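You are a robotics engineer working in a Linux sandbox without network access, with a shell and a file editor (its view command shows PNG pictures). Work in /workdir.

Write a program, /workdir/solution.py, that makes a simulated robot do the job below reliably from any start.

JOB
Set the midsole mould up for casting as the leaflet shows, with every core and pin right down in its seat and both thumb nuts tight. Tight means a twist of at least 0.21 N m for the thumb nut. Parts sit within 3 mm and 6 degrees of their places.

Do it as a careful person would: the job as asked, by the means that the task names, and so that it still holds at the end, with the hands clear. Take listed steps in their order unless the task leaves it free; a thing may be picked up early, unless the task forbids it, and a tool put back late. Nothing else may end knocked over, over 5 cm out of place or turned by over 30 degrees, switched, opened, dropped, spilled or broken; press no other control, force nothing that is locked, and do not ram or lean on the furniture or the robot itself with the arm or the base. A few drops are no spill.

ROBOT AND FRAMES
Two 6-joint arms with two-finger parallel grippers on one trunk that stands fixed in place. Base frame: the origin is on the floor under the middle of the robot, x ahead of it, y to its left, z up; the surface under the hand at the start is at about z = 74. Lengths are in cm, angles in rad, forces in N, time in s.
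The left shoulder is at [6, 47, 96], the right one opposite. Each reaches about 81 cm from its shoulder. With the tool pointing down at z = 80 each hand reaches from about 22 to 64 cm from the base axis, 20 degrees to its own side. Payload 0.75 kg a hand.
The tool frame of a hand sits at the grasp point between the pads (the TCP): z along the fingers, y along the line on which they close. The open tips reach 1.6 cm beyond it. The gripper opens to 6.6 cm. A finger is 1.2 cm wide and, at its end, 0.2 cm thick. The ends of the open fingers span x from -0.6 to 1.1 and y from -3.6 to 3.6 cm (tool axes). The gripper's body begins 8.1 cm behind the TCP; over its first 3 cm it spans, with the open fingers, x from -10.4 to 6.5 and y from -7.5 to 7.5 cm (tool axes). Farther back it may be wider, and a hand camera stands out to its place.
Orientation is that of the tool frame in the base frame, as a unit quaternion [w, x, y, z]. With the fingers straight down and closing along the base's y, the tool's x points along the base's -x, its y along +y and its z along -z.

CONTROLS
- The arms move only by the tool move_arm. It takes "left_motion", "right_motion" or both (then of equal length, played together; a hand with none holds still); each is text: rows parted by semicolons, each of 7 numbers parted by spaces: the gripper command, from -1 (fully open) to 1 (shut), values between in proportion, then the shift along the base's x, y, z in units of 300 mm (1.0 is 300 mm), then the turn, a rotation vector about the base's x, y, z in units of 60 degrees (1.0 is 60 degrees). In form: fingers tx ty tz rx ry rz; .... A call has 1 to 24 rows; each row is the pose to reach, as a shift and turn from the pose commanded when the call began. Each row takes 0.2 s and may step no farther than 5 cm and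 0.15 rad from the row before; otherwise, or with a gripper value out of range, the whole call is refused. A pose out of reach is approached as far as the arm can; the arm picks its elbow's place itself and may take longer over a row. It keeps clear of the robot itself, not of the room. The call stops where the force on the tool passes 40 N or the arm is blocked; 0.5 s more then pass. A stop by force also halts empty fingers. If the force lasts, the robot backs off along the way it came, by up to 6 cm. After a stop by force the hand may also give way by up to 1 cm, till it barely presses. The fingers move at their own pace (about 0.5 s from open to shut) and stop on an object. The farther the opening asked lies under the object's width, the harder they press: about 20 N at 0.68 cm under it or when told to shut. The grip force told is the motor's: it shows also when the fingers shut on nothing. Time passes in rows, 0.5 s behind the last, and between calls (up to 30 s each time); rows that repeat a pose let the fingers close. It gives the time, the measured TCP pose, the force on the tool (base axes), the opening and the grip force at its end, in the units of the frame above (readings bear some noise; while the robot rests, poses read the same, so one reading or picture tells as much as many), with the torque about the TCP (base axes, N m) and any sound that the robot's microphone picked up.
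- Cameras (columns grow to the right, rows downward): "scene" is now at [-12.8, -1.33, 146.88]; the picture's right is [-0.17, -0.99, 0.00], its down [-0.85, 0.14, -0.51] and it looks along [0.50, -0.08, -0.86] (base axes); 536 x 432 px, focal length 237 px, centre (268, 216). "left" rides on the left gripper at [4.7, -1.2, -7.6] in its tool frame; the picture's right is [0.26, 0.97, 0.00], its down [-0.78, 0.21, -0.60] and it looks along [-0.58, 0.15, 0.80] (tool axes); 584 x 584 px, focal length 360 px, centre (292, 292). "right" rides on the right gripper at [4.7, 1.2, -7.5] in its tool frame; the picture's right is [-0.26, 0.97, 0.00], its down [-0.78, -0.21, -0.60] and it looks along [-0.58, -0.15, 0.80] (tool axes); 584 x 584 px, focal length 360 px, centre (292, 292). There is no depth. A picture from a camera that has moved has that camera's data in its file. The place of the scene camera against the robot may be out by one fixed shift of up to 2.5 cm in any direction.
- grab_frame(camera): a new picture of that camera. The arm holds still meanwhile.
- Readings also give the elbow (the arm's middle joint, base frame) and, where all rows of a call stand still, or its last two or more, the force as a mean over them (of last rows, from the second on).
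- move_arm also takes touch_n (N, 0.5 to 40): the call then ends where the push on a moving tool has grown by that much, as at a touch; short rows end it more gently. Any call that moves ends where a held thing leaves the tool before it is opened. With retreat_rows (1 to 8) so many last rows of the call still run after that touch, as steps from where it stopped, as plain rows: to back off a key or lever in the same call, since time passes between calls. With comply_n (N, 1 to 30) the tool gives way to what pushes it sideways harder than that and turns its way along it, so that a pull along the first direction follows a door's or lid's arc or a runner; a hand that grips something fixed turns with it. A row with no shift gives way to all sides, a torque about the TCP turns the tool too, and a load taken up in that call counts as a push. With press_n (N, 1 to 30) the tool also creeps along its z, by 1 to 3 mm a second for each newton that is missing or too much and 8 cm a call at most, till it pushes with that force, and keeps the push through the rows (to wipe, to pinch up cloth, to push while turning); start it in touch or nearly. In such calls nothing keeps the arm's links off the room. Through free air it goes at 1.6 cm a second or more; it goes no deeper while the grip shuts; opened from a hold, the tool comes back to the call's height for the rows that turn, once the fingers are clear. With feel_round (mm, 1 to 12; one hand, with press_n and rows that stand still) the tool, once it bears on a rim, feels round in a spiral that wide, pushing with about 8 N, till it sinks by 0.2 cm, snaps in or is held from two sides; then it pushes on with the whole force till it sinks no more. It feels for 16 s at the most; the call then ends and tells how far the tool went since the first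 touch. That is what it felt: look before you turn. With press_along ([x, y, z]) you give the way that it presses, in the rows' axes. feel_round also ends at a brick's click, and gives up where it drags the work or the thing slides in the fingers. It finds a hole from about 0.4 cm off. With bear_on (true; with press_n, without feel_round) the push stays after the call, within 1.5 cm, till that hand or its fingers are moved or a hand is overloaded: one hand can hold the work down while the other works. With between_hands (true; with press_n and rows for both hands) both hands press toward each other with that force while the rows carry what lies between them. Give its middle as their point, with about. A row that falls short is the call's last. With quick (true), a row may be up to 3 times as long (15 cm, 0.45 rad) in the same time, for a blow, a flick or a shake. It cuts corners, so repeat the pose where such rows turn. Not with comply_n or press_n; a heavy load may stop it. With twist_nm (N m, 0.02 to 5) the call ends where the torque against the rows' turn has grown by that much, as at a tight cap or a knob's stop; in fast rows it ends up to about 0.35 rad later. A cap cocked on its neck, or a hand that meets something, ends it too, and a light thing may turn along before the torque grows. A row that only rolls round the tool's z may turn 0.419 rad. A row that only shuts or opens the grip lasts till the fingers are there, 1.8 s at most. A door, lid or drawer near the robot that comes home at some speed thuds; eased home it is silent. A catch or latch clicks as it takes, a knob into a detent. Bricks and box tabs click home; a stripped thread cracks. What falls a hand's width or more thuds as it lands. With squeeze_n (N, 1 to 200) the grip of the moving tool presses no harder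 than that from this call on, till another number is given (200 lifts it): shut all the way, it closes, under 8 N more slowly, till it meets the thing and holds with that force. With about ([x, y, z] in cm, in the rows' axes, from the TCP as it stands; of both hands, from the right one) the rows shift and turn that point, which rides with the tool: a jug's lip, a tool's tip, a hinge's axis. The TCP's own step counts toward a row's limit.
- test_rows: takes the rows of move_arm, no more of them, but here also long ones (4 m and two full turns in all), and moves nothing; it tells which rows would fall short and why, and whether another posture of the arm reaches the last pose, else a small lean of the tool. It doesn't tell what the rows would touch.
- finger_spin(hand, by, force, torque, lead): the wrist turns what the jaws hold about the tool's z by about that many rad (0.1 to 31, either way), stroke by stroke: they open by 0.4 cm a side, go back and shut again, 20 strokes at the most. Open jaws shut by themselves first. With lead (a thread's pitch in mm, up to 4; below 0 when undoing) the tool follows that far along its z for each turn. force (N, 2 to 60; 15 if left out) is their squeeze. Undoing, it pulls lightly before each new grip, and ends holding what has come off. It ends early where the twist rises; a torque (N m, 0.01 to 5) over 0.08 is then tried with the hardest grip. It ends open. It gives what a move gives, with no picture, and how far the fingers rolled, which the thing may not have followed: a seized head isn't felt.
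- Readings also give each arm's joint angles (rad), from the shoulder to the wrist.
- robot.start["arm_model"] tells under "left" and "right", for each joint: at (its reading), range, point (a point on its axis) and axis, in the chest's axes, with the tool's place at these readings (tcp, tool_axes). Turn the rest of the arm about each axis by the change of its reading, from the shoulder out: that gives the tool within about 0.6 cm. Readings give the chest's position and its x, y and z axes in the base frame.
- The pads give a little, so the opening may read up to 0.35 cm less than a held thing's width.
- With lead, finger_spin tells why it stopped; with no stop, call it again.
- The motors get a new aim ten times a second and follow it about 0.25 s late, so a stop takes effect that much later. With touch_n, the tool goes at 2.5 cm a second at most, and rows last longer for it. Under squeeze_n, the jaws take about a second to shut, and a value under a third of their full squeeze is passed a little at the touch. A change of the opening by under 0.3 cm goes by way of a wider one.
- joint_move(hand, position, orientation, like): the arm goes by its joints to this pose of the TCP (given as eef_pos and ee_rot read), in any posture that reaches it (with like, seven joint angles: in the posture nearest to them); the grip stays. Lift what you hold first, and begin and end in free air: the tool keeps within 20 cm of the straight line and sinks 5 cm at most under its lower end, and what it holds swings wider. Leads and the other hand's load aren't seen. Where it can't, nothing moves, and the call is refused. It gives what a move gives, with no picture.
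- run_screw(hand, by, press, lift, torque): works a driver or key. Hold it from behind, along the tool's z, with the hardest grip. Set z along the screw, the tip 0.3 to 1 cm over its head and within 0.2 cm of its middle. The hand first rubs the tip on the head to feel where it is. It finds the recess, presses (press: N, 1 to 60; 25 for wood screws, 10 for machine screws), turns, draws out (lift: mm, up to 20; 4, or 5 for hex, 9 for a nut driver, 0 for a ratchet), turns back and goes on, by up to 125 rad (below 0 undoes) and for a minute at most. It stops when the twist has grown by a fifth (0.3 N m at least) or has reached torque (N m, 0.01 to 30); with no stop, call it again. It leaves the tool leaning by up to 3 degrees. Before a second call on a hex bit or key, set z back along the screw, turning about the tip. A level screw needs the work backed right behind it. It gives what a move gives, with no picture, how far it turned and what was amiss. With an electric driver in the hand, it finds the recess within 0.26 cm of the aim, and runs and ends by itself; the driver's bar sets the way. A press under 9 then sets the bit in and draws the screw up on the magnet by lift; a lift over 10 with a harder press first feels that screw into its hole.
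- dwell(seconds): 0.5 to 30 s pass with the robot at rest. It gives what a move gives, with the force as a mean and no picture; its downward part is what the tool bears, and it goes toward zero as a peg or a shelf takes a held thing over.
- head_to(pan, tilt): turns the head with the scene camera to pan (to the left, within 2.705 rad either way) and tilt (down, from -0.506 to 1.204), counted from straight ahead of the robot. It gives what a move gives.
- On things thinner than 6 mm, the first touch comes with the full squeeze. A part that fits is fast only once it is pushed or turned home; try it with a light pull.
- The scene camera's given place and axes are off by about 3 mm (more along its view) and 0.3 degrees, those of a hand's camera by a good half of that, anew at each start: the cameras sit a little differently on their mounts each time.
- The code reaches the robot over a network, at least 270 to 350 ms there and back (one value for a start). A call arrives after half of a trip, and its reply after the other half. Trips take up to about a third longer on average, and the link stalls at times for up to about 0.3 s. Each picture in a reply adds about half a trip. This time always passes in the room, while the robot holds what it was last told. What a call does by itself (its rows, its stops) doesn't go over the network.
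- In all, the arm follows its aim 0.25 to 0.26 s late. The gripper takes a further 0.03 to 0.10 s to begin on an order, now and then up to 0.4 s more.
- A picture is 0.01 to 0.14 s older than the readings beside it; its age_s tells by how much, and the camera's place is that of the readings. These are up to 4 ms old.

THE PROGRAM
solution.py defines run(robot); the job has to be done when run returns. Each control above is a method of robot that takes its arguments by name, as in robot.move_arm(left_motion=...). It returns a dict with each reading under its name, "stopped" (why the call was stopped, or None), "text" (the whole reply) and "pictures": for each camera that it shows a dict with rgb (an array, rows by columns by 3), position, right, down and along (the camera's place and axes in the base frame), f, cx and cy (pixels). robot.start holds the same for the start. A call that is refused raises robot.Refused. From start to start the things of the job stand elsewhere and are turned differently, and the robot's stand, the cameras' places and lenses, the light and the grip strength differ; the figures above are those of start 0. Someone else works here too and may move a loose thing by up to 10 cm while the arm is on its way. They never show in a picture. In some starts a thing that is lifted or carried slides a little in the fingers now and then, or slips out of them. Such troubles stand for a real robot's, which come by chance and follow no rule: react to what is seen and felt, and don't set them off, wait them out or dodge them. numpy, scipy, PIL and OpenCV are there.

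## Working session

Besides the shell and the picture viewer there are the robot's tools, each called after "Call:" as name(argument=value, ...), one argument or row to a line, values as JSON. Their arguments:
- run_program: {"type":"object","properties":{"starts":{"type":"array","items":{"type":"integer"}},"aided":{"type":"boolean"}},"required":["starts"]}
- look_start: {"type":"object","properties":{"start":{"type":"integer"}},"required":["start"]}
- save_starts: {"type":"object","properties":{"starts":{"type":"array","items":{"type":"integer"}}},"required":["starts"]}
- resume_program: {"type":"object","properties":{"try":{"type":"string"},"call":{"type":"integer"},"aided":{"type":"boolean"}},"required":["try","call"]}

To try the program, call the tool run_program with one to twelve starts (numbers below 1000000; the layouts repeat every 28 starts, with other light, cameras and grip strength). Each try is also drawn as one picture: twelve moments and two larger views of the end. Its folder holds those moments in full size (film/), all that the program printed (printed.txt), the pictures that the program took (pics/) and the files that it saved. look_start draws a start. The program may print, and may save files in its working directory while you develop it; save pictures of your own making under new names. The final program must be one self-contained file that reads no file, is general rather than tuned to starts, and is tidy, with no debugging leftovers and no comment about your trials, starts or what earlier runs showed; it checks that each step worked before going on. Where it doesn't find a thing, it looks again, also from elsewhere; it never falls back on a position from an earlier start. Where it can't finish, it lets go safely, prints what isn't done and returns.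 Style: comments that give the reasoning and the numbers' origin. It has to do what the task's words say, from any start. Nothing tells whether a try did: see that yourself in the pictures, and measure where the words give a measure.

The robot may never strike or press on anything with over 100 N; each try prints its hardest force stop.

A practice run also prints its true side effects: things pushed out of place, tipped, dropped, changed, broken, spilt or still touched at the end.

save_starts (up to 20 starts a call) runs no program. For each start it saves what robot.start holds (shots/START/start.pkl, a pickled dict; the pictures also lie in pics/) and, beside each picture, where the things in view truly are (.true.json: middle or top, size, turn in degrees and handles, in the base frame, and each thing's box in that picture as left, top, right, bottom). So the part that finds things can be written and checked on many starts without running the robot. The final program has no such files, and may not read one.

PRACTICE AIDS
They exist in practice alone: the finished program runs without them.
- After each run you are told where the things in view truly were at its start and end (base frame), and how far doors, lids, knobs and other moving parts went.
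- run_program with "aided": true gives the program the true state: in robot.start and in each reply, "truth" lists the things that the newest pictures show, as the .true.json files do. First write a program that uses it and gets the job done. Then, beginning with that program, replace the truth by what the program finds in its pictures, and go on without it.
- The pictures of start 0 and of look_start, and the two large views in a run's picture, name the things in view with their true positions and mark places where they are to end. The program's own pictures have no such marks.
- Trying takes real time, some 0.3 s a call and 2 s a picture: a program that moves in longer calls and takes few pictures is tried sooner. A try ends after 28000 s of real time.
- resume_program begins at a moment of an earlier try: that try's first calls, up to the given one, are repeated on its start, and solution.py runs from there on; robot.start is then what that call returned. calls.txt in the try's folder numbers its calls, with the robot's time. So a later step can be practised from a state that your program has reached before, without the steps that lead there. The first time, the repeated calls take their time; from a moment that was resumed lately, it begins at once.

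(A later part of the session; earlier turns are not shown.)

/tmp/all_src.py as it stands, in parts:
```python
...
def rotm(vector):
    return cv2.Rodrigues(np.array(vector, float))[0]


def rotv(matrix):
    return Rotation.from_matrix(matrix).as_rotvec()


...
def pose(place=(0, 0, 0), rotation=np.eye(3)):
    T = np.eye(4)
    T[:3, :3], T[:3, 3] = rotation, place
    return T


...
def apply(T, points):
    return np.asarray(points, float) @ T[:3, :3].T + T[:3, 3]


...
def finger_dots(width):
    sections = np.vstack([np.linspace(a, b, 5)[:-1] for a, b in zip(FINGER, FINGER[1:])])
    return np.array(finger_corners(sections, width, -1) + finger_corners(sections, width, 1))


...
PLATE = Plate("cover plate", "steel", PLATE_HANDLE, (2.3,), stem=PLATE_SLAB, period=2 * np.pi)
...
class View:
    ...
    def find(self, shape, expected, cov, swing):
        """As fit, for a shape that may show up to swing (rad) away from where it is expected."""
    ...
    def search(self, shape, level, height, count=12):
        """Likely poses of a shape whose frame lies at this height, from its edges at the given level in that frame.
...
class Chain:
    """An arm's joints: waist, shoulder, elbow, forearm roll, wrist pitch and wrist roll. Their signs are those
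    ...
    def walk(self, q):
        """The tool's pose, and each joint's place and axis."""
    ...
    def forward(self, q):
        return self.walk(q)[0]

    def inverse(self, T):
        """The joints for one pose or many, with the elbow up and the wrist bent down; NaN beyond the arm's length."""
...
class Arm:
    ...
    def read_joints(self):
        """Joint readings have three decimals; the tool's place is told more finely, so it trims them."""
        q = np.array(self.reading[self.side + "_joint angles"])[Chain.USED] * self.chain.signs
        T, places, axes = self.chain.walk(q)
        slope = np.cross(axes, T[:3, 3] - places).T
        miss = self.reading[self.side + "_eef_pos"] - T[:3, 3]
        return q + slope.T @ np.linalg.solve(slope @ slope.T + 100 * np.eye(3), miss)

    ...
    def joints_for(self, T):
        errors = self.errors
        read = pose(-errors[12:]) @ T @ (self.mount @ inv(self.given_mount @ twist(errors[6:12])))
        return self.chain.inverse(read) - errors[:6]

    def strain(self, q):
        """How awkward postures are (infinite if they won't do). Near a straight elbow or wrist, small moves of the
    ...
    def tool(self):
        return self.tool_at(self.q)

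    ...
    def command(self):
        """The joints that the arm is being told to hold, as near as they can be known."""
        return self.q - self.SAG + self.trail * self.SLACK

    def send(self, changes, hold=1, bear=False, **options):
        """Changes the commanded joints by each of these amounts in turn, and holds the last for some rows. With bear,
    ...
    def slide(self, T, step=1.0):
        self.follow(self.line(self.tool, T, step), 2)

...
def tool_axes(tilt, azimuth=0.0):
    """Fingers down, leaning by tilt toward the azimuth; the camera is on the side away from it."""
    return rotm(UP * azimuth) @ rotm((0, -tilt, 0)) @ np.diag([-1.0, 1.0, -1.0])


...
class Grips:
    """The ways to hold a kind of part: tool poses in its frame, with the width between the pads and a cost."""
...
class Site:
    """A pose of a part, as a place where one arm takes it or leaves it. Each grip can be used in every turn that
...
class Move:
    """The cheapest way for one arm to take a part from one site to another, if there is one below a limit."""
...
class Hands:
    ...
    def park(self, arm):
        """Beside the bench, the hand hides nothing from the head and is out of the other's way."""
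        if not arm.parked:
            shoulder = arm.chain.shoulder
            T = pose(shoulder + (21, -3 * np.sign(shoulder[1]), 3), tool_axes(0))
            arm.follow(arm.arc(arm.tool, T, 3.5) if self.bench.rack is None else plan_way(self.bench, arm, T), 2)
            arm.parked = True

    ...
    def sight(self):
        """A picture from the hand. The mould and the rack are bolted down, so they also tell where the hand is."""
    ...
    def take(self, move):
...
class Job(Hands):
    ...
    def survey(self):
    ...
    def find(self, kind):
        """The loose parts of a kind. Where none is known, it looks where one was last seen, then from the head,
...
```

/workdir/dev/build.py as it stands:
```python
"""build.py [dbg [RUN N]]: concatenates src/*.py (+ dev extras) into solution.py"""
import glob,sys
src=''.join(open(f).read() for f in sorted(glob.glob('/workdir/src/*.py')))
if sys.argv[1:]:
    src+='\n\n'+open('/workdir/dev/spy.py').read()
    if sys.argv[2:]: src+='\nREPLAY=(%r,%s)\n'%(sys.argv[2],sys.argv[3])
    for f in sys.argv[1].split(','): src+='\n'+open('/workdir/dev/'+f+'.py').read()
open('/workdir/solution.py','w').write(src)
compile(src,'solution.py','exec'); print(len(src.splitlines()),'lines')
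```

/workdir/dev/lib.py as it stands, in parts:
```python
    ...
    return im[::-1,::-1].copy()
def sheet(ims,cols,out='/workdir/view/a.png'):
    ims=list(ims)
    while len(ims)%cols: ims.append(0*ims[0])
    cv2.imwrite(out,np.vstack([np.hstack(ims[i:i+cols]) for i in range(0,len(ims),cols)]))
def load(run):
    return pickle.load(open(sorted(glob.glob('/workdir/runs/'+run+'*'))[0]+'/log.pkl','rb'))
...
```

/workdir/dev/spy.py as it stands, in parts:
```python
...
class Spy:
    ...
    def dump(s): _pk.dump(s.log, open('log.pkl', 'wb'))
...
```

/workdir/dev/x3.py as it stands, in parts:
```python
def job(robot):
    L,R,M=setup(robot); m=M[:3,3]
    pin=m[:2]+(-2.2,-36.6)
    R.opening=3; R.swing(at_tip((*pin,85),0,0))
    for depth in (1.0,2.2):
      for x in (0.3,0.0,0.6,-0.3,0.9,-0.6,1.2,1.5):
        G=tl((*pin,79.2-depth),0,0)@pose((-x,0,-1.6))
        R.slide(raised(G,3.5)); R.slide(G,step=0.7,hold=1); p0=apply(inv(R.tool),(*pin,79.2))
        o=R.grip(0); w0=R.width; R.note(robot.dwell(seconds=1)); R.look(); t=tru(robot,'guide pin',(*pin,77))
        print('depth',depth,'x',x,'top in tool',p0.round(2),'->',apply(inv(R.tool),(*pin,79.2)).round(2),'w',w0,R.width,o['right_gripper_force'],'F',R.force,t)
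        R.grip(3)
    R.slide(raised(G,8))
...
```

View /workdir/runs/022_start0/film.png

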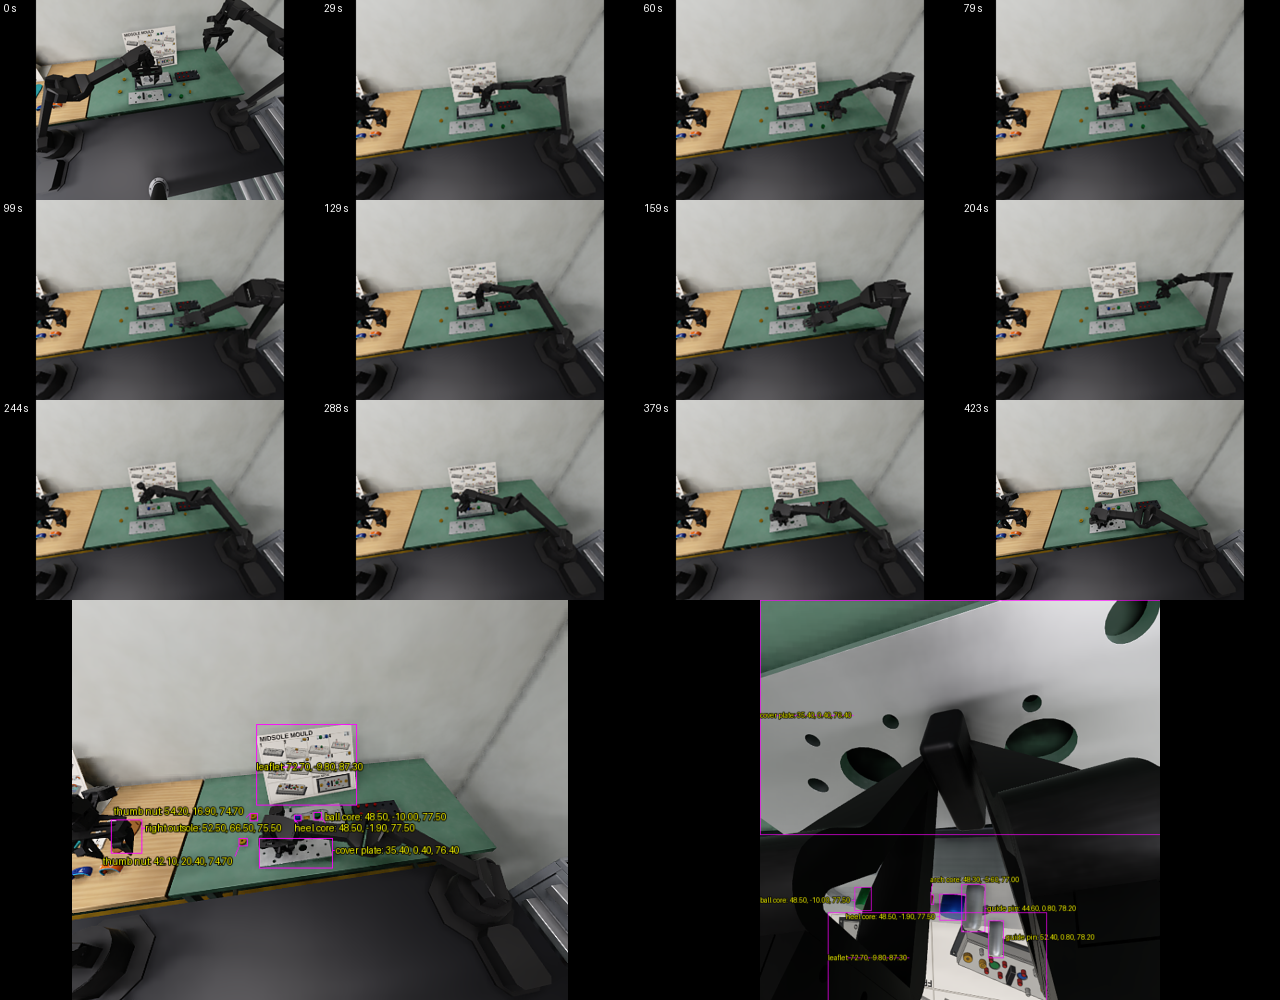

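```bash
cd /workdir; grep -n "TAKE cover" runs/021_start20/trace.txt runs/021_start0/trace.txt | cut -c1-200; cat > dev/j2.py <<'E'
exec(open('/workdir/dev/j1.py').read().split("if __name__")[0])
def show(L,n,side):
    if L[n]['name']!='move_arm' or side+'_motion' not in L[n]['kw']: return
    ch=Chain(L[0]['out'],side)
    p=max(k for k in range(n) if side+'_eef_pos' in L[k]['out']); q0=np.array(L[p]['out'][side+'_joint angles'])[Chain.USED]*ch.signs
    C=ch.forward(q0); rows=np.array([r.split() for r in L[n]['kw'][side+'_motion'].split(';')],float)
    r=rows[-1]; qc=ch.inverse(pose(C[:3,3]+30*r[1:4],rotm(r[4:]*np.pi/3)@C[:3,:3])); o=L[n]['out']; q=np.array(o[side+'_joint angles'])[Chain.USED]*ch.signs
    P=np.array(o[side+'_eef_pos'])
    print(n,side[0],'q',q[[1,2,4]],'told',(qc-q0)[[1,2,4]],'did',(q-q0)[[1,2,4]],'r %.1f z %.1f'%(np.linalg.norm((P-ch.shoulder)[:2]),P[2]),'F',o[side+'_ft_force'],'w',o[side+'_width'],(o['stopped'] or '')[:18])
import sys
L=load(sys.argv[1])
for n in range(int(sys.argv[2]),int(sys.argv[3])):
    for s in ('right','left'): show(L,n,s)
E
python3 dev/j2.py 021_start20 188 212 | cut -c1-200
```

```text
runs/021_start20/trace.txt:170: 172     0 TAKE cover plate right cost 0.8 tilt0.18 az0.07 st0.1 | tilt0.17 az-0.00 st0.1 tip [-1.8  0.1  1.5] 
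runs/021_start0/trace.txt:154: 157     0 TAKE cover plate right cost 0.9 tilt0.26 az-0.03 st0.2 | tilt0.26 az0.00 st0.1 tip [-1.8  0.2  1.5] 
188 r q [0.777 1.124 1.126] told [-0.016  0.014  0.002] did [0.    0.007 0.002] r 56.0 z 83.8 F [3.6, 5.3, -5.7] w 1.36 
189 r q [0.777 1.115 1.127] told [ 0.02  -0.026  0.005] did [ 0.    -0.009  0.001] r 56.3 z 84.1 F [-5.5, -6.7, -4.8] w 1.36 
190 r q [0.777 1.114 1.136] told [-0.016  0.014  0.003] did [ 0.    -0.001  0.009] r 56.2 z 84.1 F [-2.9, -3.8, -6.4] w 1.36 
191 r q [0.789 1.131 1.094] told [ 0.029  0.013 -0.043] did [ 0.012  0.017 -0.042] r 56.3 z 83.0 F [-0.3, -1.7, -2.9] w 1.36 
192 r q [0.796 1.138 1.08 ] told [ 0.007  0.011 -0.021] did [ 0.007  0.007 -0.014] r 56.3 z 82.4 F [-0.2, 0.5, -3.1] w 1.36 
193 r q [0.799 1.155 1.049] told [ 0.008  0.01  -0.02 ] did [ 0.003  0.017 -0.031] r 56.3 z 81.7 F [-0.2, 0.4, -2.7] w 1.36 
194 r q [0.803 1.175 1.016] told [ 0.007  0.02  -0.036] did [ 0.004  0.02  -0.033] r 56.3 z 81.0 F [-0.4, 0.8, 4.9] w 1.36 
195 r q [0.803 1.176 1.007] told [-0.008  0.005 -0.008] did [ 0.     0.001 -0.009] r 56.5 z 81.0 F [-0.8, -1.3, 0.2] w 2.48 
196 r q [0.782 1.063 1.162] told [-0.046 -0.116  0.162] did [-0.021 -0.113  0.155] r 57.0 z 85.3 F [1.2, 0.7, -3.1] w 2.48 
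198 r q [1.018 0.874 0.522] told [ 0.25  -0.166 -0.661] did [ 0.236 -0.189 -0.64 ] r 70.4 z 82.3 F [-0.8, -0.7, 2.3] w 2.48 
200 r q [-0.34   2.185  1.159] told [-1.365  1.336  0.622] did [-1.358  1.311  0.637] r 27.3 z 98.4 F [4.1, 0.1, -0.2] w 2.48 
201 r q [-0.552  2.276  1.36 ] told [-0.203  0.088  0.195] did [-0.212  0.091  0.201] r 20.2 z 100.2 F [4.3, 0.5, 1.1] w 2.48 
202 l q [0.785 0.845 1.347] told [ 1.277 -1.424 -0.021] did [ 1.279 -1.415 -0.02 ] r 58.7 z 91.7 F [-4.2, 8.5, -1.0] w 6.61 
203 l q [0.787 0.845 1.347] told [ 0. -0.  0.] did [0.002 0.    0.   ] r 58.7 z 91.7 F [-3.1, 6.0, -0.8] w 6.61 
205 l q [0.873 0.986 1.121] told [ 0.093  0.136 -0.222] did [ 0.086  0.141 -0.226] r 59.9 z 84.3 F [1.0, -2.0, 2.5] w 6.61 
207 l q [0.878 0.976 1.129] told [ 0.007 -0.031  0.025] did [ 0.005 -0.01   0.008] r 59.8 z 84.2 F [-2.5, 7.7, 0.3] w 6.61 
209 l q [0.717 1.452 0.735] told [-0.158  0.493 -0.421] did [-0.161  0.476 -0.394] r 53.7 z 78.4 F [0.9, 0.1, 2.7] w 3.99 
211 l q [0.723 1.452 0.719] told [ 0.     0.005 -0.015] did [ 0.006  0.    -0.016] r 53.9 z 78.2 F [1.4, -0.9, 0.6] w 3.99 
```

```bash
cd /workdir; python3 dev/j2.py 021_start20 172 188 | cut -c1-200; echo; python3 dev/j2.py 021_start0 128 160 | cut -c1-200 | awk 'NR%1==0' | head -30
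```

```text
173 r q [0.761 1.285 1.011] told [ 0.386 -0.478  0.133] did [ 0.365 -0.459  0.14 ] r 53.5 z 80.2 F [-3.1, -7.1, 0.7] w 2.55 
175 r q [0.82  1.283 0.951] told [ 0.06   0.009 -0.067] did [ 0.059 -0.002 -0.06 ] r 53.8 z 77.2 F [-0.6, 0.0, 1.4] w 2.55 
176 r q [0.826 1.274 0.958] told [ 0.002 -0.016  0.012] did [ 0.006 -0.009  0.007] r 53.9 z 77.1 F [-2.9, -7.7, 1.2] w 2.55 
177 r q [0.826 1.272 0.96 ] told [-0.001 -0.002  0.005] did [ 0.    -0.002  0.002] r 53.8 z 77.1 F [-1.3, -4.7, 1.3] w 2.55 
178 r q [0.826 1.272 0.96 ] told [-0.003 -0.001  0.003] did [0. 0. 0.] r 53.8 z 77.1 F [-1.9, -1.8, 0.2] w 2.55 
179 r q [0.826 1.272 0.962] told [ 0.  0. -0.] did [0.    0.    0.002] r 53.8 z 77.1 F [-1.6, -4.7, -0.1] w 1.36 
180 r q [0.824 1.236 1.049] told [-0.046 -0.041  0.087] did [-0.002 -0.036  0.087] r 53.4 z 78.1 F [1.1, 1.1, -9.4] w 1.36 
182 r q [0.532 1.475 1.031] told [-0.297  0.28  -0.047] did [-0.292  0.239 -0.018] r 49.8 z 86.4 F [5.7, 8.8, -7.3] w 1.36 
184 r q [0.757 1.121 1.131] told [ 0.256 -0.362  0.112] did [ 0.225 -0.354  0.1  ] r 56.3 z 85.0 F [0.4, 1.1, -3.3] w 1.36 
186 r q [0.766 1.138 1.11 ] told [ 0.008  0.018 -0.025] did [ 0.009  0.017 -0.021] r 56.1 z 84.0 F [0.1, -1.2, -3.6] w 1.36 
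187 r q [0.777 1.117 1.124] told [ 0.009 -0.03   0.021] did [ 0.011 -0.021  0.014] r 56.3 z 84.0 F [-6.6, -7.1, -4.2] w 1.36 

128 r q [1.012 0.707 1.215] told [-0.004 -0.     0.004] did [0.001 0.    0.   ] r 62.4 z 82.9 F [-0.6, -1.4, -0.9] w 1.05 
129 r q [1.012 0.705 1.223] told [-0.004 -0.007  0.011] did [ 0.    -0.002  0.008] r 62.3 z 82.9 F [1.3, 0.5, -0.9] w 1.05 
130 r q [1.012 0.705 1.22 ] told [ 0.008 -0.    -0.008] did [ 0.     0.    -0.003] r 62.3 z 82.9 F [-2.1, -2.6, -0.1] w 1.05 
131 r q [1.021 0.705 1.204] told [ 0.004  0.017 -0.021] did [ 0.009  0.    -0.016] r 62.5 z 82.4 F [2.3, 4.3, 0.4] w 1.05 
132 r q [1.023 0.73  1.185] told [ 0.002  0.018 -0.017] did [ 0.002  0.025 -0.019] r 62.3 z 81.7 F [2.6, 1.9, 0.1] w 1.05 
133 r q [1.025 0.733 1.178] told [ 0.012 -0.015  0.004] did [ 0.002  0.003 -0.007] r 62.3 z 81.4 F [-7.3, -10.3, -0.4] w 1.05 
134 r q [1.04  0.728 1.173] told [ 0.018 -0.007 -0.011] did [ 0.015 -0.005 -0.005] r 62.3 z 80.6 F [-5.7, -9.1, 1.9] w 1.05 
135 r q [1.04  0.726 1.173] told [-0.008  0.008  0.   ] did [ 0.    -0.002  0.   ] r 62.3 z 80.6 F [-4.3, -4.6, 0.0] w 2.18 
136 r q [1.035 0.63  1.295] told [-0.025 -0.103  0.128] did [-0.005 -0.096  0.122] r 62.3 z 83.7 F [-1.0, -2.4, -2.4] w 2.18 
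138 r q [0.298 1.988 0.656] told [-0.699  1.36  -0.671] did [-0.737  1.358 -0.639] r 41.2 z 83.7 F [6.3, 0.2, -2.8] w 2.26 
140 r q [0.34  1.984 0.642] told [ 0.069 -0.02  -0.011] did [ 0.042 -0.004 -0.014] r 41.0 z 82.1 F [-4.9, 0.2, 1.0] w 2.26 
142 r q [0.41  2.007 0.534] told [ 0.072  0.035 -0.108] did [ 0.07   0.023 -0.108] r 41.1 z 79.1 F [0.7, -0.3, 2.8] w 2.26 
143 r q [0.412 2.009 0.534] told [-0.  0.  0.] did [0.002 0.002 0.   ] r 41.1 z 79.0 F [0.2, -0.7, 2.5] w 1.05 
144 r q [0.349 1.965 0.674] told [-0.088 -0.058  0.146] did [-0.063 -0.044  0.14 ] r 41.0 z 82.1 F [0.4, 0.1, -4.3] w 1.05 
146 r q [0.555 1.569 0.812] told [ 0.227 -0.388  0.136] did [ 0.206 -0.396  0.138] r 50.5 z 83.1 F [0.6, 1.7, 1.8] w 1.05 
147 r q [0.555 1.571 0.81 ] told [ 0.  0. -0.] did [ 0.     0.002 -0.002] r 50.5 z 83.0 F [1.3, 1.5, 2.3] w 1.05 
149 r q [0.565 1.573 0.796] told [ 0.012  0.002 -0.014] did [ 0.01   0.002 -0.014] r 50.5 z 82.5 F [1.0, 0.4, 2.1] w 1.05 
150 r q [0.583 1.581 0.771] told [ 0.019  0.009 -0.028] did [ 0.018  0.008 -0.025] r 50.5 z 81.4 F [0.9, 1.2, 2.3] w 1.05 
151 r q [0.606 1.569 0.773] told [ 0.022 -0.028  0.01 ] did [ 0.023 -0.012  0.002] r 50.5 z 80.7 F [-4.8, -4.1, 0.1] w 1.05 
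152 r q [0.614 1.578 0.744] told [ 0.011  0.026 -0.035] did [ 0.008  0.009 -0.029] r 50.6 z 80.1 F [1.8, 0.5, 9.2] w 1.05 
153 r q [0.618 1.58  0.744] told [-0.002 -0.001  0.002] did [0.004 0.002 0.   ] r 50.5 z 79.9 F [1.8, 0.5, 1.8] w 2.18 
154 r q [0.565 1.52  0.892] told [-0.082 -0.073  0.154] did [-0.053 -0.06   0.148] r 50.5 z 83.7 F [0.3, 0.5, -3.7] w 2.18 
156 r q [0.501 1.564 0.946] told [-0.062  0.065  0.042] did [-0.064  0.044  0.054] r 48.7 z 85.4 F [4.4, 7.8, -0.4] w 2.18 
158 r q [0.895 1.051 1.089] told [ 0.407 -0.498  0.115] did [ 0.394 -0.513  0.143] r 57.8 z 80.2 F [0.1, 2.6, 2.3] w 2.46 
```

```bash
cd /workdir; cat > dev/j3.py <<'E'
import json,glob,numpy as np
for n in range(28):
    T={}
    for f in glob.glob('/workdir/shots/%d/pics/*.true.json'%n):
        d=json.load(open(f)); d=d['things'] if isinstance(d,dict) else d
        for t in d: T.setdefault(t['name'],set()).add((*t['centre'][:2],t['yaw']))
    p=T.get('cover plate')
    if not p: print(n,'?'); continue
    x,y,yaw=list(p)[0]; h=np.array([x,y])-1.8*np.array([np.cos(np.radians(yaw)),np.sin(np.radians(yaw))])
    print(n,(x,y,yaw),'rR %.0f rL %.0f'%(np.hypot(h[0]-6,h[1]+47),np.hypot(h[0]-6,h[1]-47)),'nuts',[t[:2] for t in T.get('thumb nut',[])])
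E
python3 dev/j3.py
```

```text
0 (34.4, 0.7, -92.0) rR 57 rL 53 nuts [(42.1, 20.4), (54.2, 16.9)]
1 (33.2, 5.2, -88.0) rR 60 rL 48 nuts [(50.8, 23.2), (37.5, 27.8)]
2 (33.0, 0.1, -85.0) rR 56 rL 52 nuts [(52.4, 18.2), (38.7, 23.5)]
3 (35.6, 7.1, 81.0) rR 60 rL 51 nuts [(48.8, 26.5), (48.7, 15.8)]
4 (33.5, 8.2, 85.0) rR 60 rL 49 nuts [(46.4, 15.4), (59.5, 15.8)]
5 (38.3, -0.6, -91.0) rR 58 rL 56 nuts [(57.0, 20.4), (58.0, 11.6)]
6 (32.7, 1.6, -91.0) rR 57 rL 51 nuts [(51.3, 16.3), (58.5, 22.2)]
7 (32.5, 2.3, -91.0) rR 58 rL 50 nuts [(51.0, 18.1), (42.0, 13.4)]
8 (43.4, -2.7, -93.0) rR 59 rL 61 nuts [(55.3, 19.6), (55.4, 12.9)]
9 (33.7, -1.4, -96.0) rR 55 rL 54 nuts [(52.8, 23.0), (50.2, 15.9)]
10 (32.3, -4.4, -88.0) rR 52 rL 56 nuts [(39.8, 21.6), (58.5, 23.3)]
11 (44.5, -2.8, -92.0) rR 60 rL 62 nuts [(55.4, 17.2), (51.0, 25.1)]
12 (32.5, -4.9, -91.0) rR 51 rL 57 nuts [(50.0, 19.3), (42.8, 7.8)]
13 (33.0, -0.2, -86.0) rR 56 rL 53 nuts [(53.6, 13.1), (54.4, 19.9)]
14 (38.1, 0.0, -84.0) rR 58 rL 55 nuts [(58.7, 22.9), (59.5, 15.1)]
15 (33.7, -1.8, -85.0) rR 54 rL 54 nuts [(37.3, 17.2), (49.9, 18.4)]
16 (33.6, 11.3, -91.0) rR 66 rL 44 nuts [(43.2, 14.4), (57.2, 12.3)]
17 (34.3, 5.5, -90.0) rR 61 rL 49 nuts [(66.1, 17.5), (49.0, 16.9)]
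18 (32.4, 1.6, -91.0) rR 57 rL 51 nuts [(42.0, 13.0), (32.6, 21.0)]
19 (43.7, 3.8, -93.0) rR 65 rL 56 nuts [(66.0, 25.8), (54.2, 13.8)]
20 (29.2, -0.3, -86.0) rR 54 rL 51 nuts [(55.6, 15.4), (49.8, 15.8)]
21 (34.1, 2.0, 79.0) rR 55 rL 54 nuts [(37.8, 19.6), (48.0, 31.7)]
22 (33.9, 4.5, -102.0) rR 60 rL 50 nuts [(42.9, 29.1)]
23 (33.8, -1.6, -96.0) rR 55 rL 55 nuts [(57.7, 20.2), (45.2, 20.9)]
24 (28.4, 9.2, -85.0) rR 62 rL 42 nuts [(49.6, 22.6), (51.9, 14.6)]
25 (28.3, 0.3, -88.0) rR 54 rL 50 nuts [(43.6, 23.5), (56.9, 21.4)]
26 (39.4, -4.2, -93.0) rR 56 rL 60 nuts [(56.8, 24.3), (53.1, 16.4)]
27 (34.5, 0.0, -89.0) rR 56 rL 53 nuts [(46.1, 17.0), (67.5, 18.6)]
```

```bash
cd /workdir; cat > dev/y2.py <<'E'
def _tau(arm,q,load=5.8):
    T,pl,ax=arm.chain.walk(q); d=np.array([np.cos(q[0]),np.sin(q[0]),0]); sh=arm.chain.shoulder
    re,rw,rt=((p-sh)@d/100 for p in (pl[2],pl[4],T[:3,3]))
    return 9.81*(0.8*(0.2265*np.sin(q[1])+0.0207*np.cos(q[1]))+2.23*re+0.5*(rw-re)/0.3+0.11*(rt-rw)/0.2)+load*rt
_plan=plan_move
def _work(self):
    self.survey(); bench=self.bench
    parts=self.find(PLATE); part=parts[0]; grips=Grips(PLATE); arm=self.arms[0]
    grips.costs=grips.costs+30*(np.abs(-np.arcsin(grips.poses[:,2,0]))-0.5)**2
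    m=Move(part,Site(bench,arm,part,part.T,grips),Site(bench,arm,part,bench.mould,grips))
    self.take(m); print('pick tau %.1f'%_tau(arm,arm.q),arm.q.round(2),'grip',arm.reading['right_gripper_force'])
    R=arm.tool[:3,:3]
    arm.slide(pose((33,-12,84),R),1.0) if 0 else None
    arm.slide(pose((*arm.tool[:2,3],89),R),1.0)
    out=[]
    for x,y in ((36,-5),(42,-5),(46,-5),(49,-5),(52,-5),(55,-5),(58,-5),(58,-2),(58,1),(58,4)):
        T=pose((x,y,89),R)
        if not arm.joints_for(T)[2]>0.45: break
        arm.slide(T,1.0); q=arm.q; t=_tau(arm,q); c=np.array([0,-0.09,0,0,0.09,0])
        arm.send([c/3,2*c/3,c],3,bear=True); did=arm.q[1]-q[1]
        out.append('%.1f:%.0f'%(t,-1000*did)); arm.send([q-arm.q+np.array([0,0.0,0,0,0,0])],2)
    print(' '.join(out)); q=arm.q; arm.reading=self.robot.dwell(seconds=8); print('dwell',(arm.read_joints()-q)*1000,'w',arm.width,arm.q.round(2)); self.sight()
    raise SystemExit
Job.work=_work
_j=run
def run(robot):
    try: _j(robot)
    except SystemExit: pass
E
python3 dev/build.py dbg,y2
```

```text
2163 lines
```

Call:
run_program(
  starts=[10,38,66,94,12,40],
  aided=true,
)

```text
start 10: the program ran to its end; ended at 98 s after 40 calls; force stops 0; side effects: md cover is still touched; picture: runs/023_start10/film.png
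truly, at the start (base frame, cm): core pin middle [51.2, -28.4, 76.0], turned -90.0 degrees; core pin middle [46.8, -32.2, 76.0], turned -90.0 degrees; core pin middle [51.2, -32.2, 76.0], turned -90.0 degrees; core pin middle [46.8, -36.0, 76.0], turned -90.0 degrees; core pin middle [51.2, -36.0, 76.0], turned -90.0 degrees; guide pin middle [51.2, -39.8, 77.0], turned -90.0 degrees; guide pin middle [46.8, -43.6, 77.0], turned -90.0 degrees; guide pin middle [51.2, -43.6, 77.0], turned -90.0 degrees; heel core middle [35.4, -23.9, 75.1], turned -67.0 degrees; ball core middle [30.4, -28.6, 75.1], turned -81.0 degrees; arch core middle [43.1, -42.2, 74.6], turned -73.0 degrees; cover plate middle [32.3, -4.4, 75.6], turned -88.0 degrees; thumb nut middle [39.8, 21.6, 74.7], turned 103.0 degrees; thumb nut middle [58.5, 23.3, 74.7], turned 175.0 degrees; leaflet middle [73.4, -6.9, 87.3], turned -90.0 degrees
truly, at the end (base frame, cm): heel core middle [35.4, -23.9, 75.1], turned -67.0 degrees; ball core middle [30.4, -28.6, 75.1], turned -81.0 degrees; cover plate middle [52.8, -6.6, 87.4], turned -88.0 degrees; thumb nut middle [39.8, 21.6, 74.7], turned 103.0 degrees; thumb nut middle [58.5, 23.3, 74.7], turned 175.0 degrees; leaflet middle [73.4, -6.9, 87.3], turned -90.0 degrees; right outsole middle [52.5, 66.5, 75.5], turned -93.0 degrees
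pick tau 13.5 [ 1.18  0.71  1.51 -0.49  0.85  1.52] grip 25.4
13.2:64 14.2:49 15.0:5 15.6:1 16.3:2
dwell [ 0.061 -3.585  3.578 -0.041 -2.149  0.   ] w 1.38 [ 0.82  0.91  0.74 -0.29  1.23  0.88]
calls 40 cpu 14 setbacks 0

start 38: the program ran to its end; ended at 106 s after 43 calls; force stops 0; side effects: md cover is still touched; picture: runs/023_start38/film.png
truly, at the start (base frame, cm): core pin middle [46.8, -28.4, 76.0], turned -90.0 degrees; core pin middle [51.2, -28.4, 76.0], turned -90.0 degrees; core pin middle [46.8, -32.2, 76.0], turned -90.0 degrees; core pin middle [46.8, -36.0, 76.0], turned -90.0 degrees; core pin middle [51.2, -36.0, 76.0], turned -90.0 degrees; guide pin middle [51.2, -39.8, 77.0], turned -90.0 degrees; guide pin middle [46.8, -43.6, 77.0], turned -90.0 degrees; guide pin middle [51.2, -43.6, 77.0], turned -90.0 degrees; heel core middle [35.4, -23.9, 75.1], turned -67.0 degrees; ball core middle [30.4, -28.6, 75.1], turned -81.0 degrees; arch core middle [43.1, -42.2, 74.6], turned -73.0 degrees; cover plate middle [32.3, -4.4, 75.6], turned -88.0 degrees; thumb nut middle [39.8, 21.6, 74.7], turned 103.0 degrees; thumb nut middle [58.5, 23.3, 74.7], turned 175.0 degrees; leaflet middle [73.4, -6.9, 87.3], turned -90.0 degrees
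truly, at the end (base frame, cm): heel core middle [35.4, -23.9, 75.1], turned -67.0 degrees; ball core middle [30.4, -28.6, 75.1], turned -81.0 degrees; cover plate middle [53.5, -6.1, 87.4], turned -89.0 degrees; thumb nut middle [39.8, 21.6, 74.7], turned 103.0 degrees; thumb nut middle [58.5, 23.3, 74.7], turned 175.0 degrees; leaflet middle [73.4, -6.9, 87.3], turned -90.0 degrees; right outsole middle [52.5, 66.5, 75.5], turned -93.0 degrees
pick tau 13.5 [ 1.18  0.71  1.52 -0.5   0.84  1.52] grip 32.8
13.1:86 13.9:53 14.6:46 15.2:4 15.8:2 16.5:4
dwell [ 0.18   0.748  1.535 -0.041 -1.822  0.   ] w 1.37 [ 0.82  0.96  0.63 -0.3   1.28  0.86]
calls 43 cpu 13 setbacks 0

start 66: the program ran to its end; ended at 106 s after 43 calls; force stops 0; side effects: md cover is still touched; picture: runs/023_start66/film.png
truly, at the start (base frame, cm): core pin middle [46.8, -28.4, 76.0], turned -90.0 degrees; core pin middle [51.2, -28.4, 76.0], turned -90.0 degrees; core pin middle [46.8, -32.2, 76.0], turned -90.0 degrees; core pin middle [51.2, -32.2, 76.0], turned -90.0 degrees; core pin middle [46.8, -36.0, 76.0], turned -90.0 degrees; core pin middle [51.2, -36.0, 76.0], turned -90.0 degrees; sprue bush middle [59.4, -16.1, 75.1], turned -155.0 degrees; guide pin middle [51.2, -39.8, 77.0], turned -90.0 degrees; guide pin middle [46.8, -43.6, 77.0], turned -90.0 degrees; guide pin middle [51.2, -43.6, 77.0], turned -90.0 degrees; heel core middle [35.4, -23.9, 75.1], turned -67.0 degrees; ball core middle [30.4, -28.6, 75.1], turned -81.0 degrees; arch core middle [43.1, -42.2, 74.6], turned -73.0 degrees; cover plate middle [32.3, -4.4, 75.6], turned -88.0 degrees; thumb nut middle [39.8, 21.6, 74.7], turned 103.0 degrees; thumb nut middle [58.5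, 23.3, 74.7], turned 175.0 degrees
truly, at the end (base frame, cm): sprue bush middle [59.4, -16.1, 75.1], turned -155.0 degrees; heel core middle [35.4, -23.9, 75.1], turned -67.0 degrees; ball core middle [30.4, -28.6, 75.1], turned -81.0 degrees; cover plate middle [54.1, -5.7, 88.6], turned -89.0 degrees; thumb nut middle [39.8, 21.6, 74.7], turned 103.0 degrees; thumb nut middle [58.5, 23.3, 74.7], turned 175.0 degrees; leaflet middle [73.4, -6.9, 87.3], turned -90.0 degrees; right outsole middle [52.5, 66.5, 75.5], turned -93.0 degrees
pick tau 13.5 [ 1.19  0.71  1.52 -0.5   0.85  1.52] grip 32.6
13.2:51 14.1:44 14.9:14 15.4:1 16.1:1 16.8:9
dwell [ 0.092 -0.393  4.081  0.01  -1.615  0.   ] w 1.37 [ 0.82  1.02  0.48 -0.29  1.36  0.84]
calls 43 cpu 13 setbacks 0

start 94: the program ran to its end; ended at 106 s after 43 calls; force stops 0; side effects: md cover is still touched; picture: runs/023_start94/film.png
truly, at the start (base frame, cm): core pin middle [46.8, -28.4, 76.0], turned -90.0 degrees; core pin middle [51.2, -28.4, 76.0], turned -90.0 degrees; core pin middle [46.8, -32.2, 76.0], turned -90.0 degrees; core pin middle [51.2, -32.2, 76.0], turned -90.0 degrees; core pin middle [46.8, -36.0, 76.0], turned -90.0 degrees; core pin middle [51.2, -36.0, 76.0], turned -90.0 degrees; sprue bush middle [59.4, -16.1, 75.1], turned -155.0 degrees; guide pin middle [51.2, -39.8, 77.0], turned -90.0 degrees; guide pin middle [46.8, -43.6, 77.0], turned -90.0 degrees; guide pin middle [51.2, -43.6, 77.0], turned -90.0 degrees; heel core middle [35.4, -23.9, 75.1], turned -67.0 degrees; ball core middle [30.4, -28.6, 75.1], turned -81.0 degrees; arch core middle [43.1, -42.2, 74.6], turned -73.0 degrees; cover plate middle [32.3, -4.4, 75.6], turned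 -88.0 degrees; thumb nut middle [39.9, 21.6, 74.7], turned 103.0 degrees; thumb nut middle [58.5, 23.3, 74.7], turned 175.0 degrees
truly, at the end (base frame, cm): sprue bush middle [59.4, -16.1, 75.1], turned -155.0 degrees; heel core middle [35.4, -23.9, 75.1], turned -67.0 degrees; ball core middle [30.4, -28.6, 75.1], turned -81.0 degrees; arch core middle [43.1, -42.2, 74.6], turned -73.0 degrees; cover plate middle [53.8, -6.7, 87.8], turned -89.0 degrees; thumb nut middle [39.9, 21.6, 74.7], turned 103.0 degrees; thumb nut middle [58.5, 23.3, 74.7], turned 175.0 degrees; leaflet middle [73.4, -6.9, 87.3], turned -90.0 degrees; right outsole middle [52.5, 66.5, 75.5], turned -93.0 degrees
pick tau 13.5 [ 1.18  0.71  1.52 -0.5   0.85  1.53] grip 33.0
12.9:94 13.8:47 14.5:45 15.2:3 15.9:1 16.5:2
dwell [-0.017 -1.309  1.573 -0.008 -0.889  0.   ] w 1.37 [ 0.81  0.94  0.68 -0.3   1.25  0.87]
calls 43 cpu 14 setbacks 0

start 12: the program ran to its end; ended at 106 s after 43 calls; force stops 0; side effects: md cover is still touched; picture: runs/023_start12/film.png
truly, at the start (base frame, cm): core pin middle [46.8, -33.4, 76.0], turned -90.0 degrees; core pin middle [51.2, -33.4, 76.0], turned -90.0 degrees; core pin middle [46.8, -37.2, 76.0], turned -90.0 degrees; core pin middle [51.2, -37.2, 76.0], turned -90.0 degrees; core pin middle [46.8, -41.0, 76.0], turned -90.0 degrees; core pin middle [51.2, -41.0, 76.0], turned -90.0 degrees; sprue bush middle [61.3, -30.6, 75.1], turned -99.0 degrees; guide pin middle [51.2, -44.8, 77.0], turned -90.0 degrees; guide pin middle [46.8, -48.6, 77.0], turned -90.0 degrees; guide pin middle [51.2, -48.6, 77.0], turned -90.0 degrees; heel core middle [29.0, -22.2, 75.1], turned 109.0 degrees; ball core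 middle [33.9, -24.4, 75.1], turned -2.0 degrees; cover plate middle [32.5, -4.9, 75.6], turned -91.0 degrees; thumb nut middle [42.8, 7.8, 74.7], turned -38.0 degrees; thumb nut middle [50.0, 19.3, 74.7], turned -28.0 degrees
truly, at the end (base frame, cm): heel core middle [29.0, -22.2, 75.1], turned 109.0 degrees; ball core middle [33.9, -24.4, 75.1], turned -2.0 degrees; cover plate middle [52.5, -6.2, 86.8], turned -91.0 degrees; thumb nut middle [42.8, 7.8, 74.7], turned -38.0 degrees; thumb nut middle [50.0, 19.3, 74.7], turned -28.0 degrees; leaflet middle [74.4, -13.4, 87.3], turned -91.0 degrees; right outsole middle [52.5, 61.5, 75.5], turned -93.0 degrees
pick tau 13.5 [ 1.2   0.72  1.5  -0.56  0.89  1.55] grip 33.4
13.1:95 14.0:50 14.7:40 15.2:2 15.8:1 16.5:1
dwell [ 0.302 -3.304  2.147  0.141 -2.251  0.   ] w 1.38 [ 0.86  0.97  0.65 -0.37  1.3   0.92]
calls 43 cpu 13 setbacks 0

start 40: the program ran to its end; ended at 103 s after 41 calls; force stops 0; side effects: md cover is still touched; picture: runs/023_start40/film.png
truly, at the start (base frame, cm): core pin middle [46.8, -33.4, 76.0], turned -90.0 degrees; core pin middle [51.2, -33.4, 76.0], turned -90.0 degrees; core pin middle [46.8, -37.2, 76.0], turned -90.0 degrees; core pin middle [51.2, -37.2, 76.0], turned -90.0 degrees; core pin middle [46.8, -41.0, 76.0], turned -90.0 degrees; core pin middle [51.2, -41.0, 76.0], turned -90.0 degrees; sprue bush middle [61.3, -30.6, 75.1], turned -99.0 degrees; guide pin middle [51.2, -44.8, 77.0], turned -90.0 degrees; guide pin middle [46.8, -48.6, 77.0], turned -90.0 degrees; guide pin middle [51.2, -48.6, 77.0], turned -90.0 degrees; heel core middle [29.0, -22.2, 75.1], turned 109.0 degrees; ball core middle [33.9, -24.4, 75.1],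 turned -2.0 degrees; arch core middle [33.6, -29.4, 74.6], turned -42.0 degrees; cover plate middle [32.5, -4.9, 75.6], turned -91.0 degrees; thumb nut middle [42.8, 7.8, 74.7], turned -38.0 degrees; thumb nut middle [50.0, 19.3, 74.7], turned -28.0 degrees
truly, at the end (base frame, cm): heel core middle [29.0, -22.2, 75.1], turned 109.0 degrees; ball core middle [33.9, -24.4, 75.1], turned -2.0 degrees; arch core middle [33.6, -29.4, 74.6], turned -42.0 degrees; cover plate middle [52.3, -6.5, 87.5], turned -91.0 degrees; thumb nut middle [42.8, 7.8, 74.7], turned -38.0 degrees; thumb nut middle [50.0, 19.3, 74.7], turned -28.0 degrees; leaflet middle [74.4, -13.4, 87.3], turned -91.0 degrees; right outsole middle [52.5, 61.5, 75.5], turned -93.0 degrees
pick tau 13.5 [ 1.2   0.72  1.51 -0.57  0.88  1.56] grip 32.6
13.3:56 14.4:42 15.1:4 15.7:2 16.3:1
dwell [ 0.12  -0.903  0.906 -0.134 -0.756  0.   ] w 1.38 [ 0.86  0.94  0.69 -0.39  1.28  0.93]
calls 41 cpu 14 setbacks 0
```

```bash
cd /workdir
cat > dev/j4.py <<'E'
exec(open('/workdir/dev/lib.py').read())
for run in ('023_start10','023_start38','023_start66','023_start94','023_start12','023_start40'):
    L=load(run); ch=Chain(L[0]['out'],'right'); out=[]; prev=None
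    for e in L:
        o=e['out']
        if 'right_joint angles' not in o: continue
        q=np.array(o['right_joint angles'])[Chain.USED]*ch.signs
        if e['name']=='move_arm' and 'right_motion' in e['kw'] and o['right_width']<1.5 and len(e['kw']['right_motion'].split(';'))==6 and float(e['kw']['right_motion'].split(';')[-1].split()[3])>0.12:
            T,pl,ax=ch.walk(prev); d=np.array([np.cos(prev[0]),np.sin(prev[0]),0]); out.append('%.1f:%.0f'%(sum((p-ch.shoulder)@d for p in (pl[2],pl[4],T[:3,3])),1000*(prev[1]-q[1])))
        prev=q
    print(out)
E
python3 dev/j4.py
cat > dev/y3.py <<'E'
def _work(self):
    import pickle
    arm=self.arms[0]
    for a in self.arms: self.park(a)
    rng=np.random.default_rng(int(self.robot.start['pictures']['right']['f']*100)); res=[]
    C=arm.chain.forward(arm.command())
    while len(res)<110:
        T=pose((rng.uniform(14,30),rng.uniform(-55,-5),rng.uniform(76,90)),tool_axes(rng.uniform(-0.2,0.8),rng.uniform(-2,2)))
        q=arm.chain.inverse(T)
        if not np.isfinite(arm.strain(q)): continue
        P=[arm.chain.forward(x) for x in np.linspace(arm.command(),q,13)[1:]]
        text='; '.join(' '.join('%.5f'%v for v in np.r_[-1,(X[:3,3]-C[:3,3])/30,rotv(X[:3,:3]@C[:3,:3].T)/(np.pi/3)]) for X in P)
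        try: o=self.robot.test_rows(right_motion=text)['text']
        except self.robot.Refused as e: o='REFUSED '+str(e)
        res.append((P,o))
    pickle.dump((res,arm.body),open('probe.pkl','wb'))
    raise SystemExit
Job.work=_work
_j=run
def run(robot):
    try: _j(robot)
    except SystemExit: pass
E
python3 dev/build.py dbg,y3
```

```text
['119.8:63', '128.7:49', '136.0:5', '141.1:2', '147.2:2']
['118.7:85', '126.2:54', '132.5:45', '137.7:3', '143.3:2', '149.0:3']
['119.7:50', '128.0:44', '135.0:15', '139.7:2', '145.6:1', '151.5:8']
['117.1:94', '125.4:47', '131.5:45', '137.1:4', '143.4:1', '148.6:2']
['119.0:94', '126.9:50', '132.8:41', '137.9:2', '143.2:1', '149.1:0']
['121.1:54', '130.4:41', '136.4:3', '142.3:2', '147.6:0']
2157 lines
```

Call:
run_program(
  starts=[0],
  aided=true,
)

```text
start 0: the program ran to its end; ended at 41 s after 112 calls; force stops 0; side effects: none; picture: runs/024_start0/film.png
truly, at the start (base frame, cm): core pin middle [46.8, -28.4, 76.0], turned -90.0 degrees; core pin middle [46.8, -32.2, 76.0], turned -90.0 degrees; core pin middle [51.2, -32.2, 76.0], turned -90.0 degrees; core pin middle [46.8, -36.0, 76.0], turned -90.0 degrees; core pin middle [51.2, -36.0, 76.0], turned -90.0 degrees; sprue bush middle [40.3, -30.7, 75.1], turned -110.0 degrees; guide pin middle [51.2, -39.8, 77.0], turned -90.0 degrees; guide pin middle [46.8, -43.6, 77.0], turned -90.0 degrees; guide pin middle [51.2, -43.6, 77.0], turned -90.0 degrees; heel core middle [32.1, -17.2, 75.1], turned -75.0 degrees; ball core middle [29.8, -25.6, 75.1], turned 146.0 degrees; arch core middle [33.1, -33.8, 74.6], turned -19.0 degrees; cover plate middle [34.4, 0.7, 75.6], turned -92.0 degrees; thumb nut middle [42.1, 20.4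, 74.7], turned 68.0 degrees; thumb nut middle [54.2, 16.9, 74.7], turned 123.0 degrees
truly, at the end (base frame, cm): core pin middle [46.8, -32.2, 76.0], turned -90.0 degrees; core pin middle [51.2, -32.2, 76.0], turned -90.0 degrees; core pin middle [46.8, -36.0, 76.0], turned -90.0 degrees; core pin middle [51.2, -36.0, 76.0], turned -90.0 degrees; sprue bush middle [40.3, -30.7, 75.1], turned -110.0 degrees; guide pin middle [51.2, -39.8, 77.0], turned -90.0 degrees; guide pin middle [46.8, -43.6, 77.0], turned -90.0 degrees; guide pin middle [51.2, -43.6, 77.0], turned -90.0 degrees; heel core middle [32.1, -17.2, 75.1], turned -75.0 degrees; ball core middle [29.8, -25.6, 75.1], turned 146.0 degrees; arch core middle [33.1, -33.8, 74.6], turned -19.0 degrees; cover plate middle [34.4, 0.7, 75.6], turned -92.0 degrees; thumb nut middle [42.1, 20.4, 74.7], turned 68.0 degrees; thumb nut middle [54.2, 16.9, 74.7], turned 123.0 degrees; right outsole middle [52.5, 66.5, 75.5], turned -93.0 degrees
calls 112 cpu 0 setbacks 0
```

```bash
cd /workdir; cat > dev/j5.py <<'E'
exec(open('/workdir/dev/lib.py').read())
import collections,re
res,body=pickle.load(open('runs/024_start0/probe.pkl','rb'))
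c=collections.Counter(re.sub(r'[-\d.]+','#',o)[:260] for P,o in res)
for k,v in c.most_common(6): print(v,k)
print(res[0][1][:600])
for P,o in res:
    if 'short' in o: print(o[:600]); break
E
python3 dev/j5.py
```

```text
61 every row is in reach
11 right hand would fall short: row # (row #: the arm would meet the robot's body; short by # cm and # rad; no clear posture reaches the last pose from here; it does with the tool turned by [#, #, #] rad about the base axes)
9 right hand would fall short: row #, # (row #: the arm would meet the robot's body; short by # cm and # rad; no clear posture reaches the last pose from here)
8 right hand would fall short: row #, #, #, # (row #: the arm would meet the robot's body; short by # cm and # rad; no clear posture reaches the last pose from here)
7 right hand would fall short: row #, #, #, #, # (row #: the arm would meet the robot's body; short by # cm and # rad; no clear posture reaches the last pose from here)
7 right hand would fall short: row #, #, # (row #: the arm would meet the robot's body; short by # cm and # rad; no clear posture reaches the last pose from here)
every row is in reach
right hand would fall short: row 9, 10, 11, 12 (row 9: the arm would meet the robot's body; short by 1.2 cm and 0.035 rad; no clear posture reaches the last pose from here)
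```

```bash
cd /workdir; cat > dev/j5.py <<'E'
exec(open('/workdir/dev/lib.py').read())
import re
res,body=pickle.load(open('runs/024_start0/probe.pkl','rb'))
good,bad=[],[]
for P,o in res:
    m=re.search(r'short: row ([\d, ]+)',o); k=int(m.group(1).split(',')[0])-1 if m else len(P)
    good+=P[:k]
    if m: bad.append((P[k],o))
dots=np.vstack([body,finger_dots(6.6)])
G=np.vstack([apply(T,dots) for T in good]); im=np.full((700,1500,3),255,np.uint8)
def put(P,col,r):
    for x,y,z in P:
        cv2.circle(im,(int(20+x*15),int(680-(z-70)*15)),r,col,-1); cv2.circle(im,(int(700-y*12),int(680-x*15)),r,col,-1) if z<84 else None
put(G[G[:,0]<32][::3],(0,190,0),1)
from scipy.spatial import cKDTree
tree=cKDTree(G)
for T,o in bad:
    P=apply(T,dots); d=tree.query(P)[0]; put(P[d>0.8],(0,0,255),1)
for v in range(0,45,5): cv2.putText(im,str(v),(20+v*15,695),0,0.4,(0,0,0)); cv2.putText(im,str(v+70),(0,680-v*15),0,0.4,(0,0,0)); cv2.putText(im,str(v),(690,680-v*15),0,0.4,(0,0,0))
for v in range(0,65,5): cv2.putText(im,str(-v),(700+v*12,695),0,0.4,(0,0,0))
cv2.imwrite('view/a.png',im); print('ok')
E
python3 dev/j5.py
```

```text
ok
```

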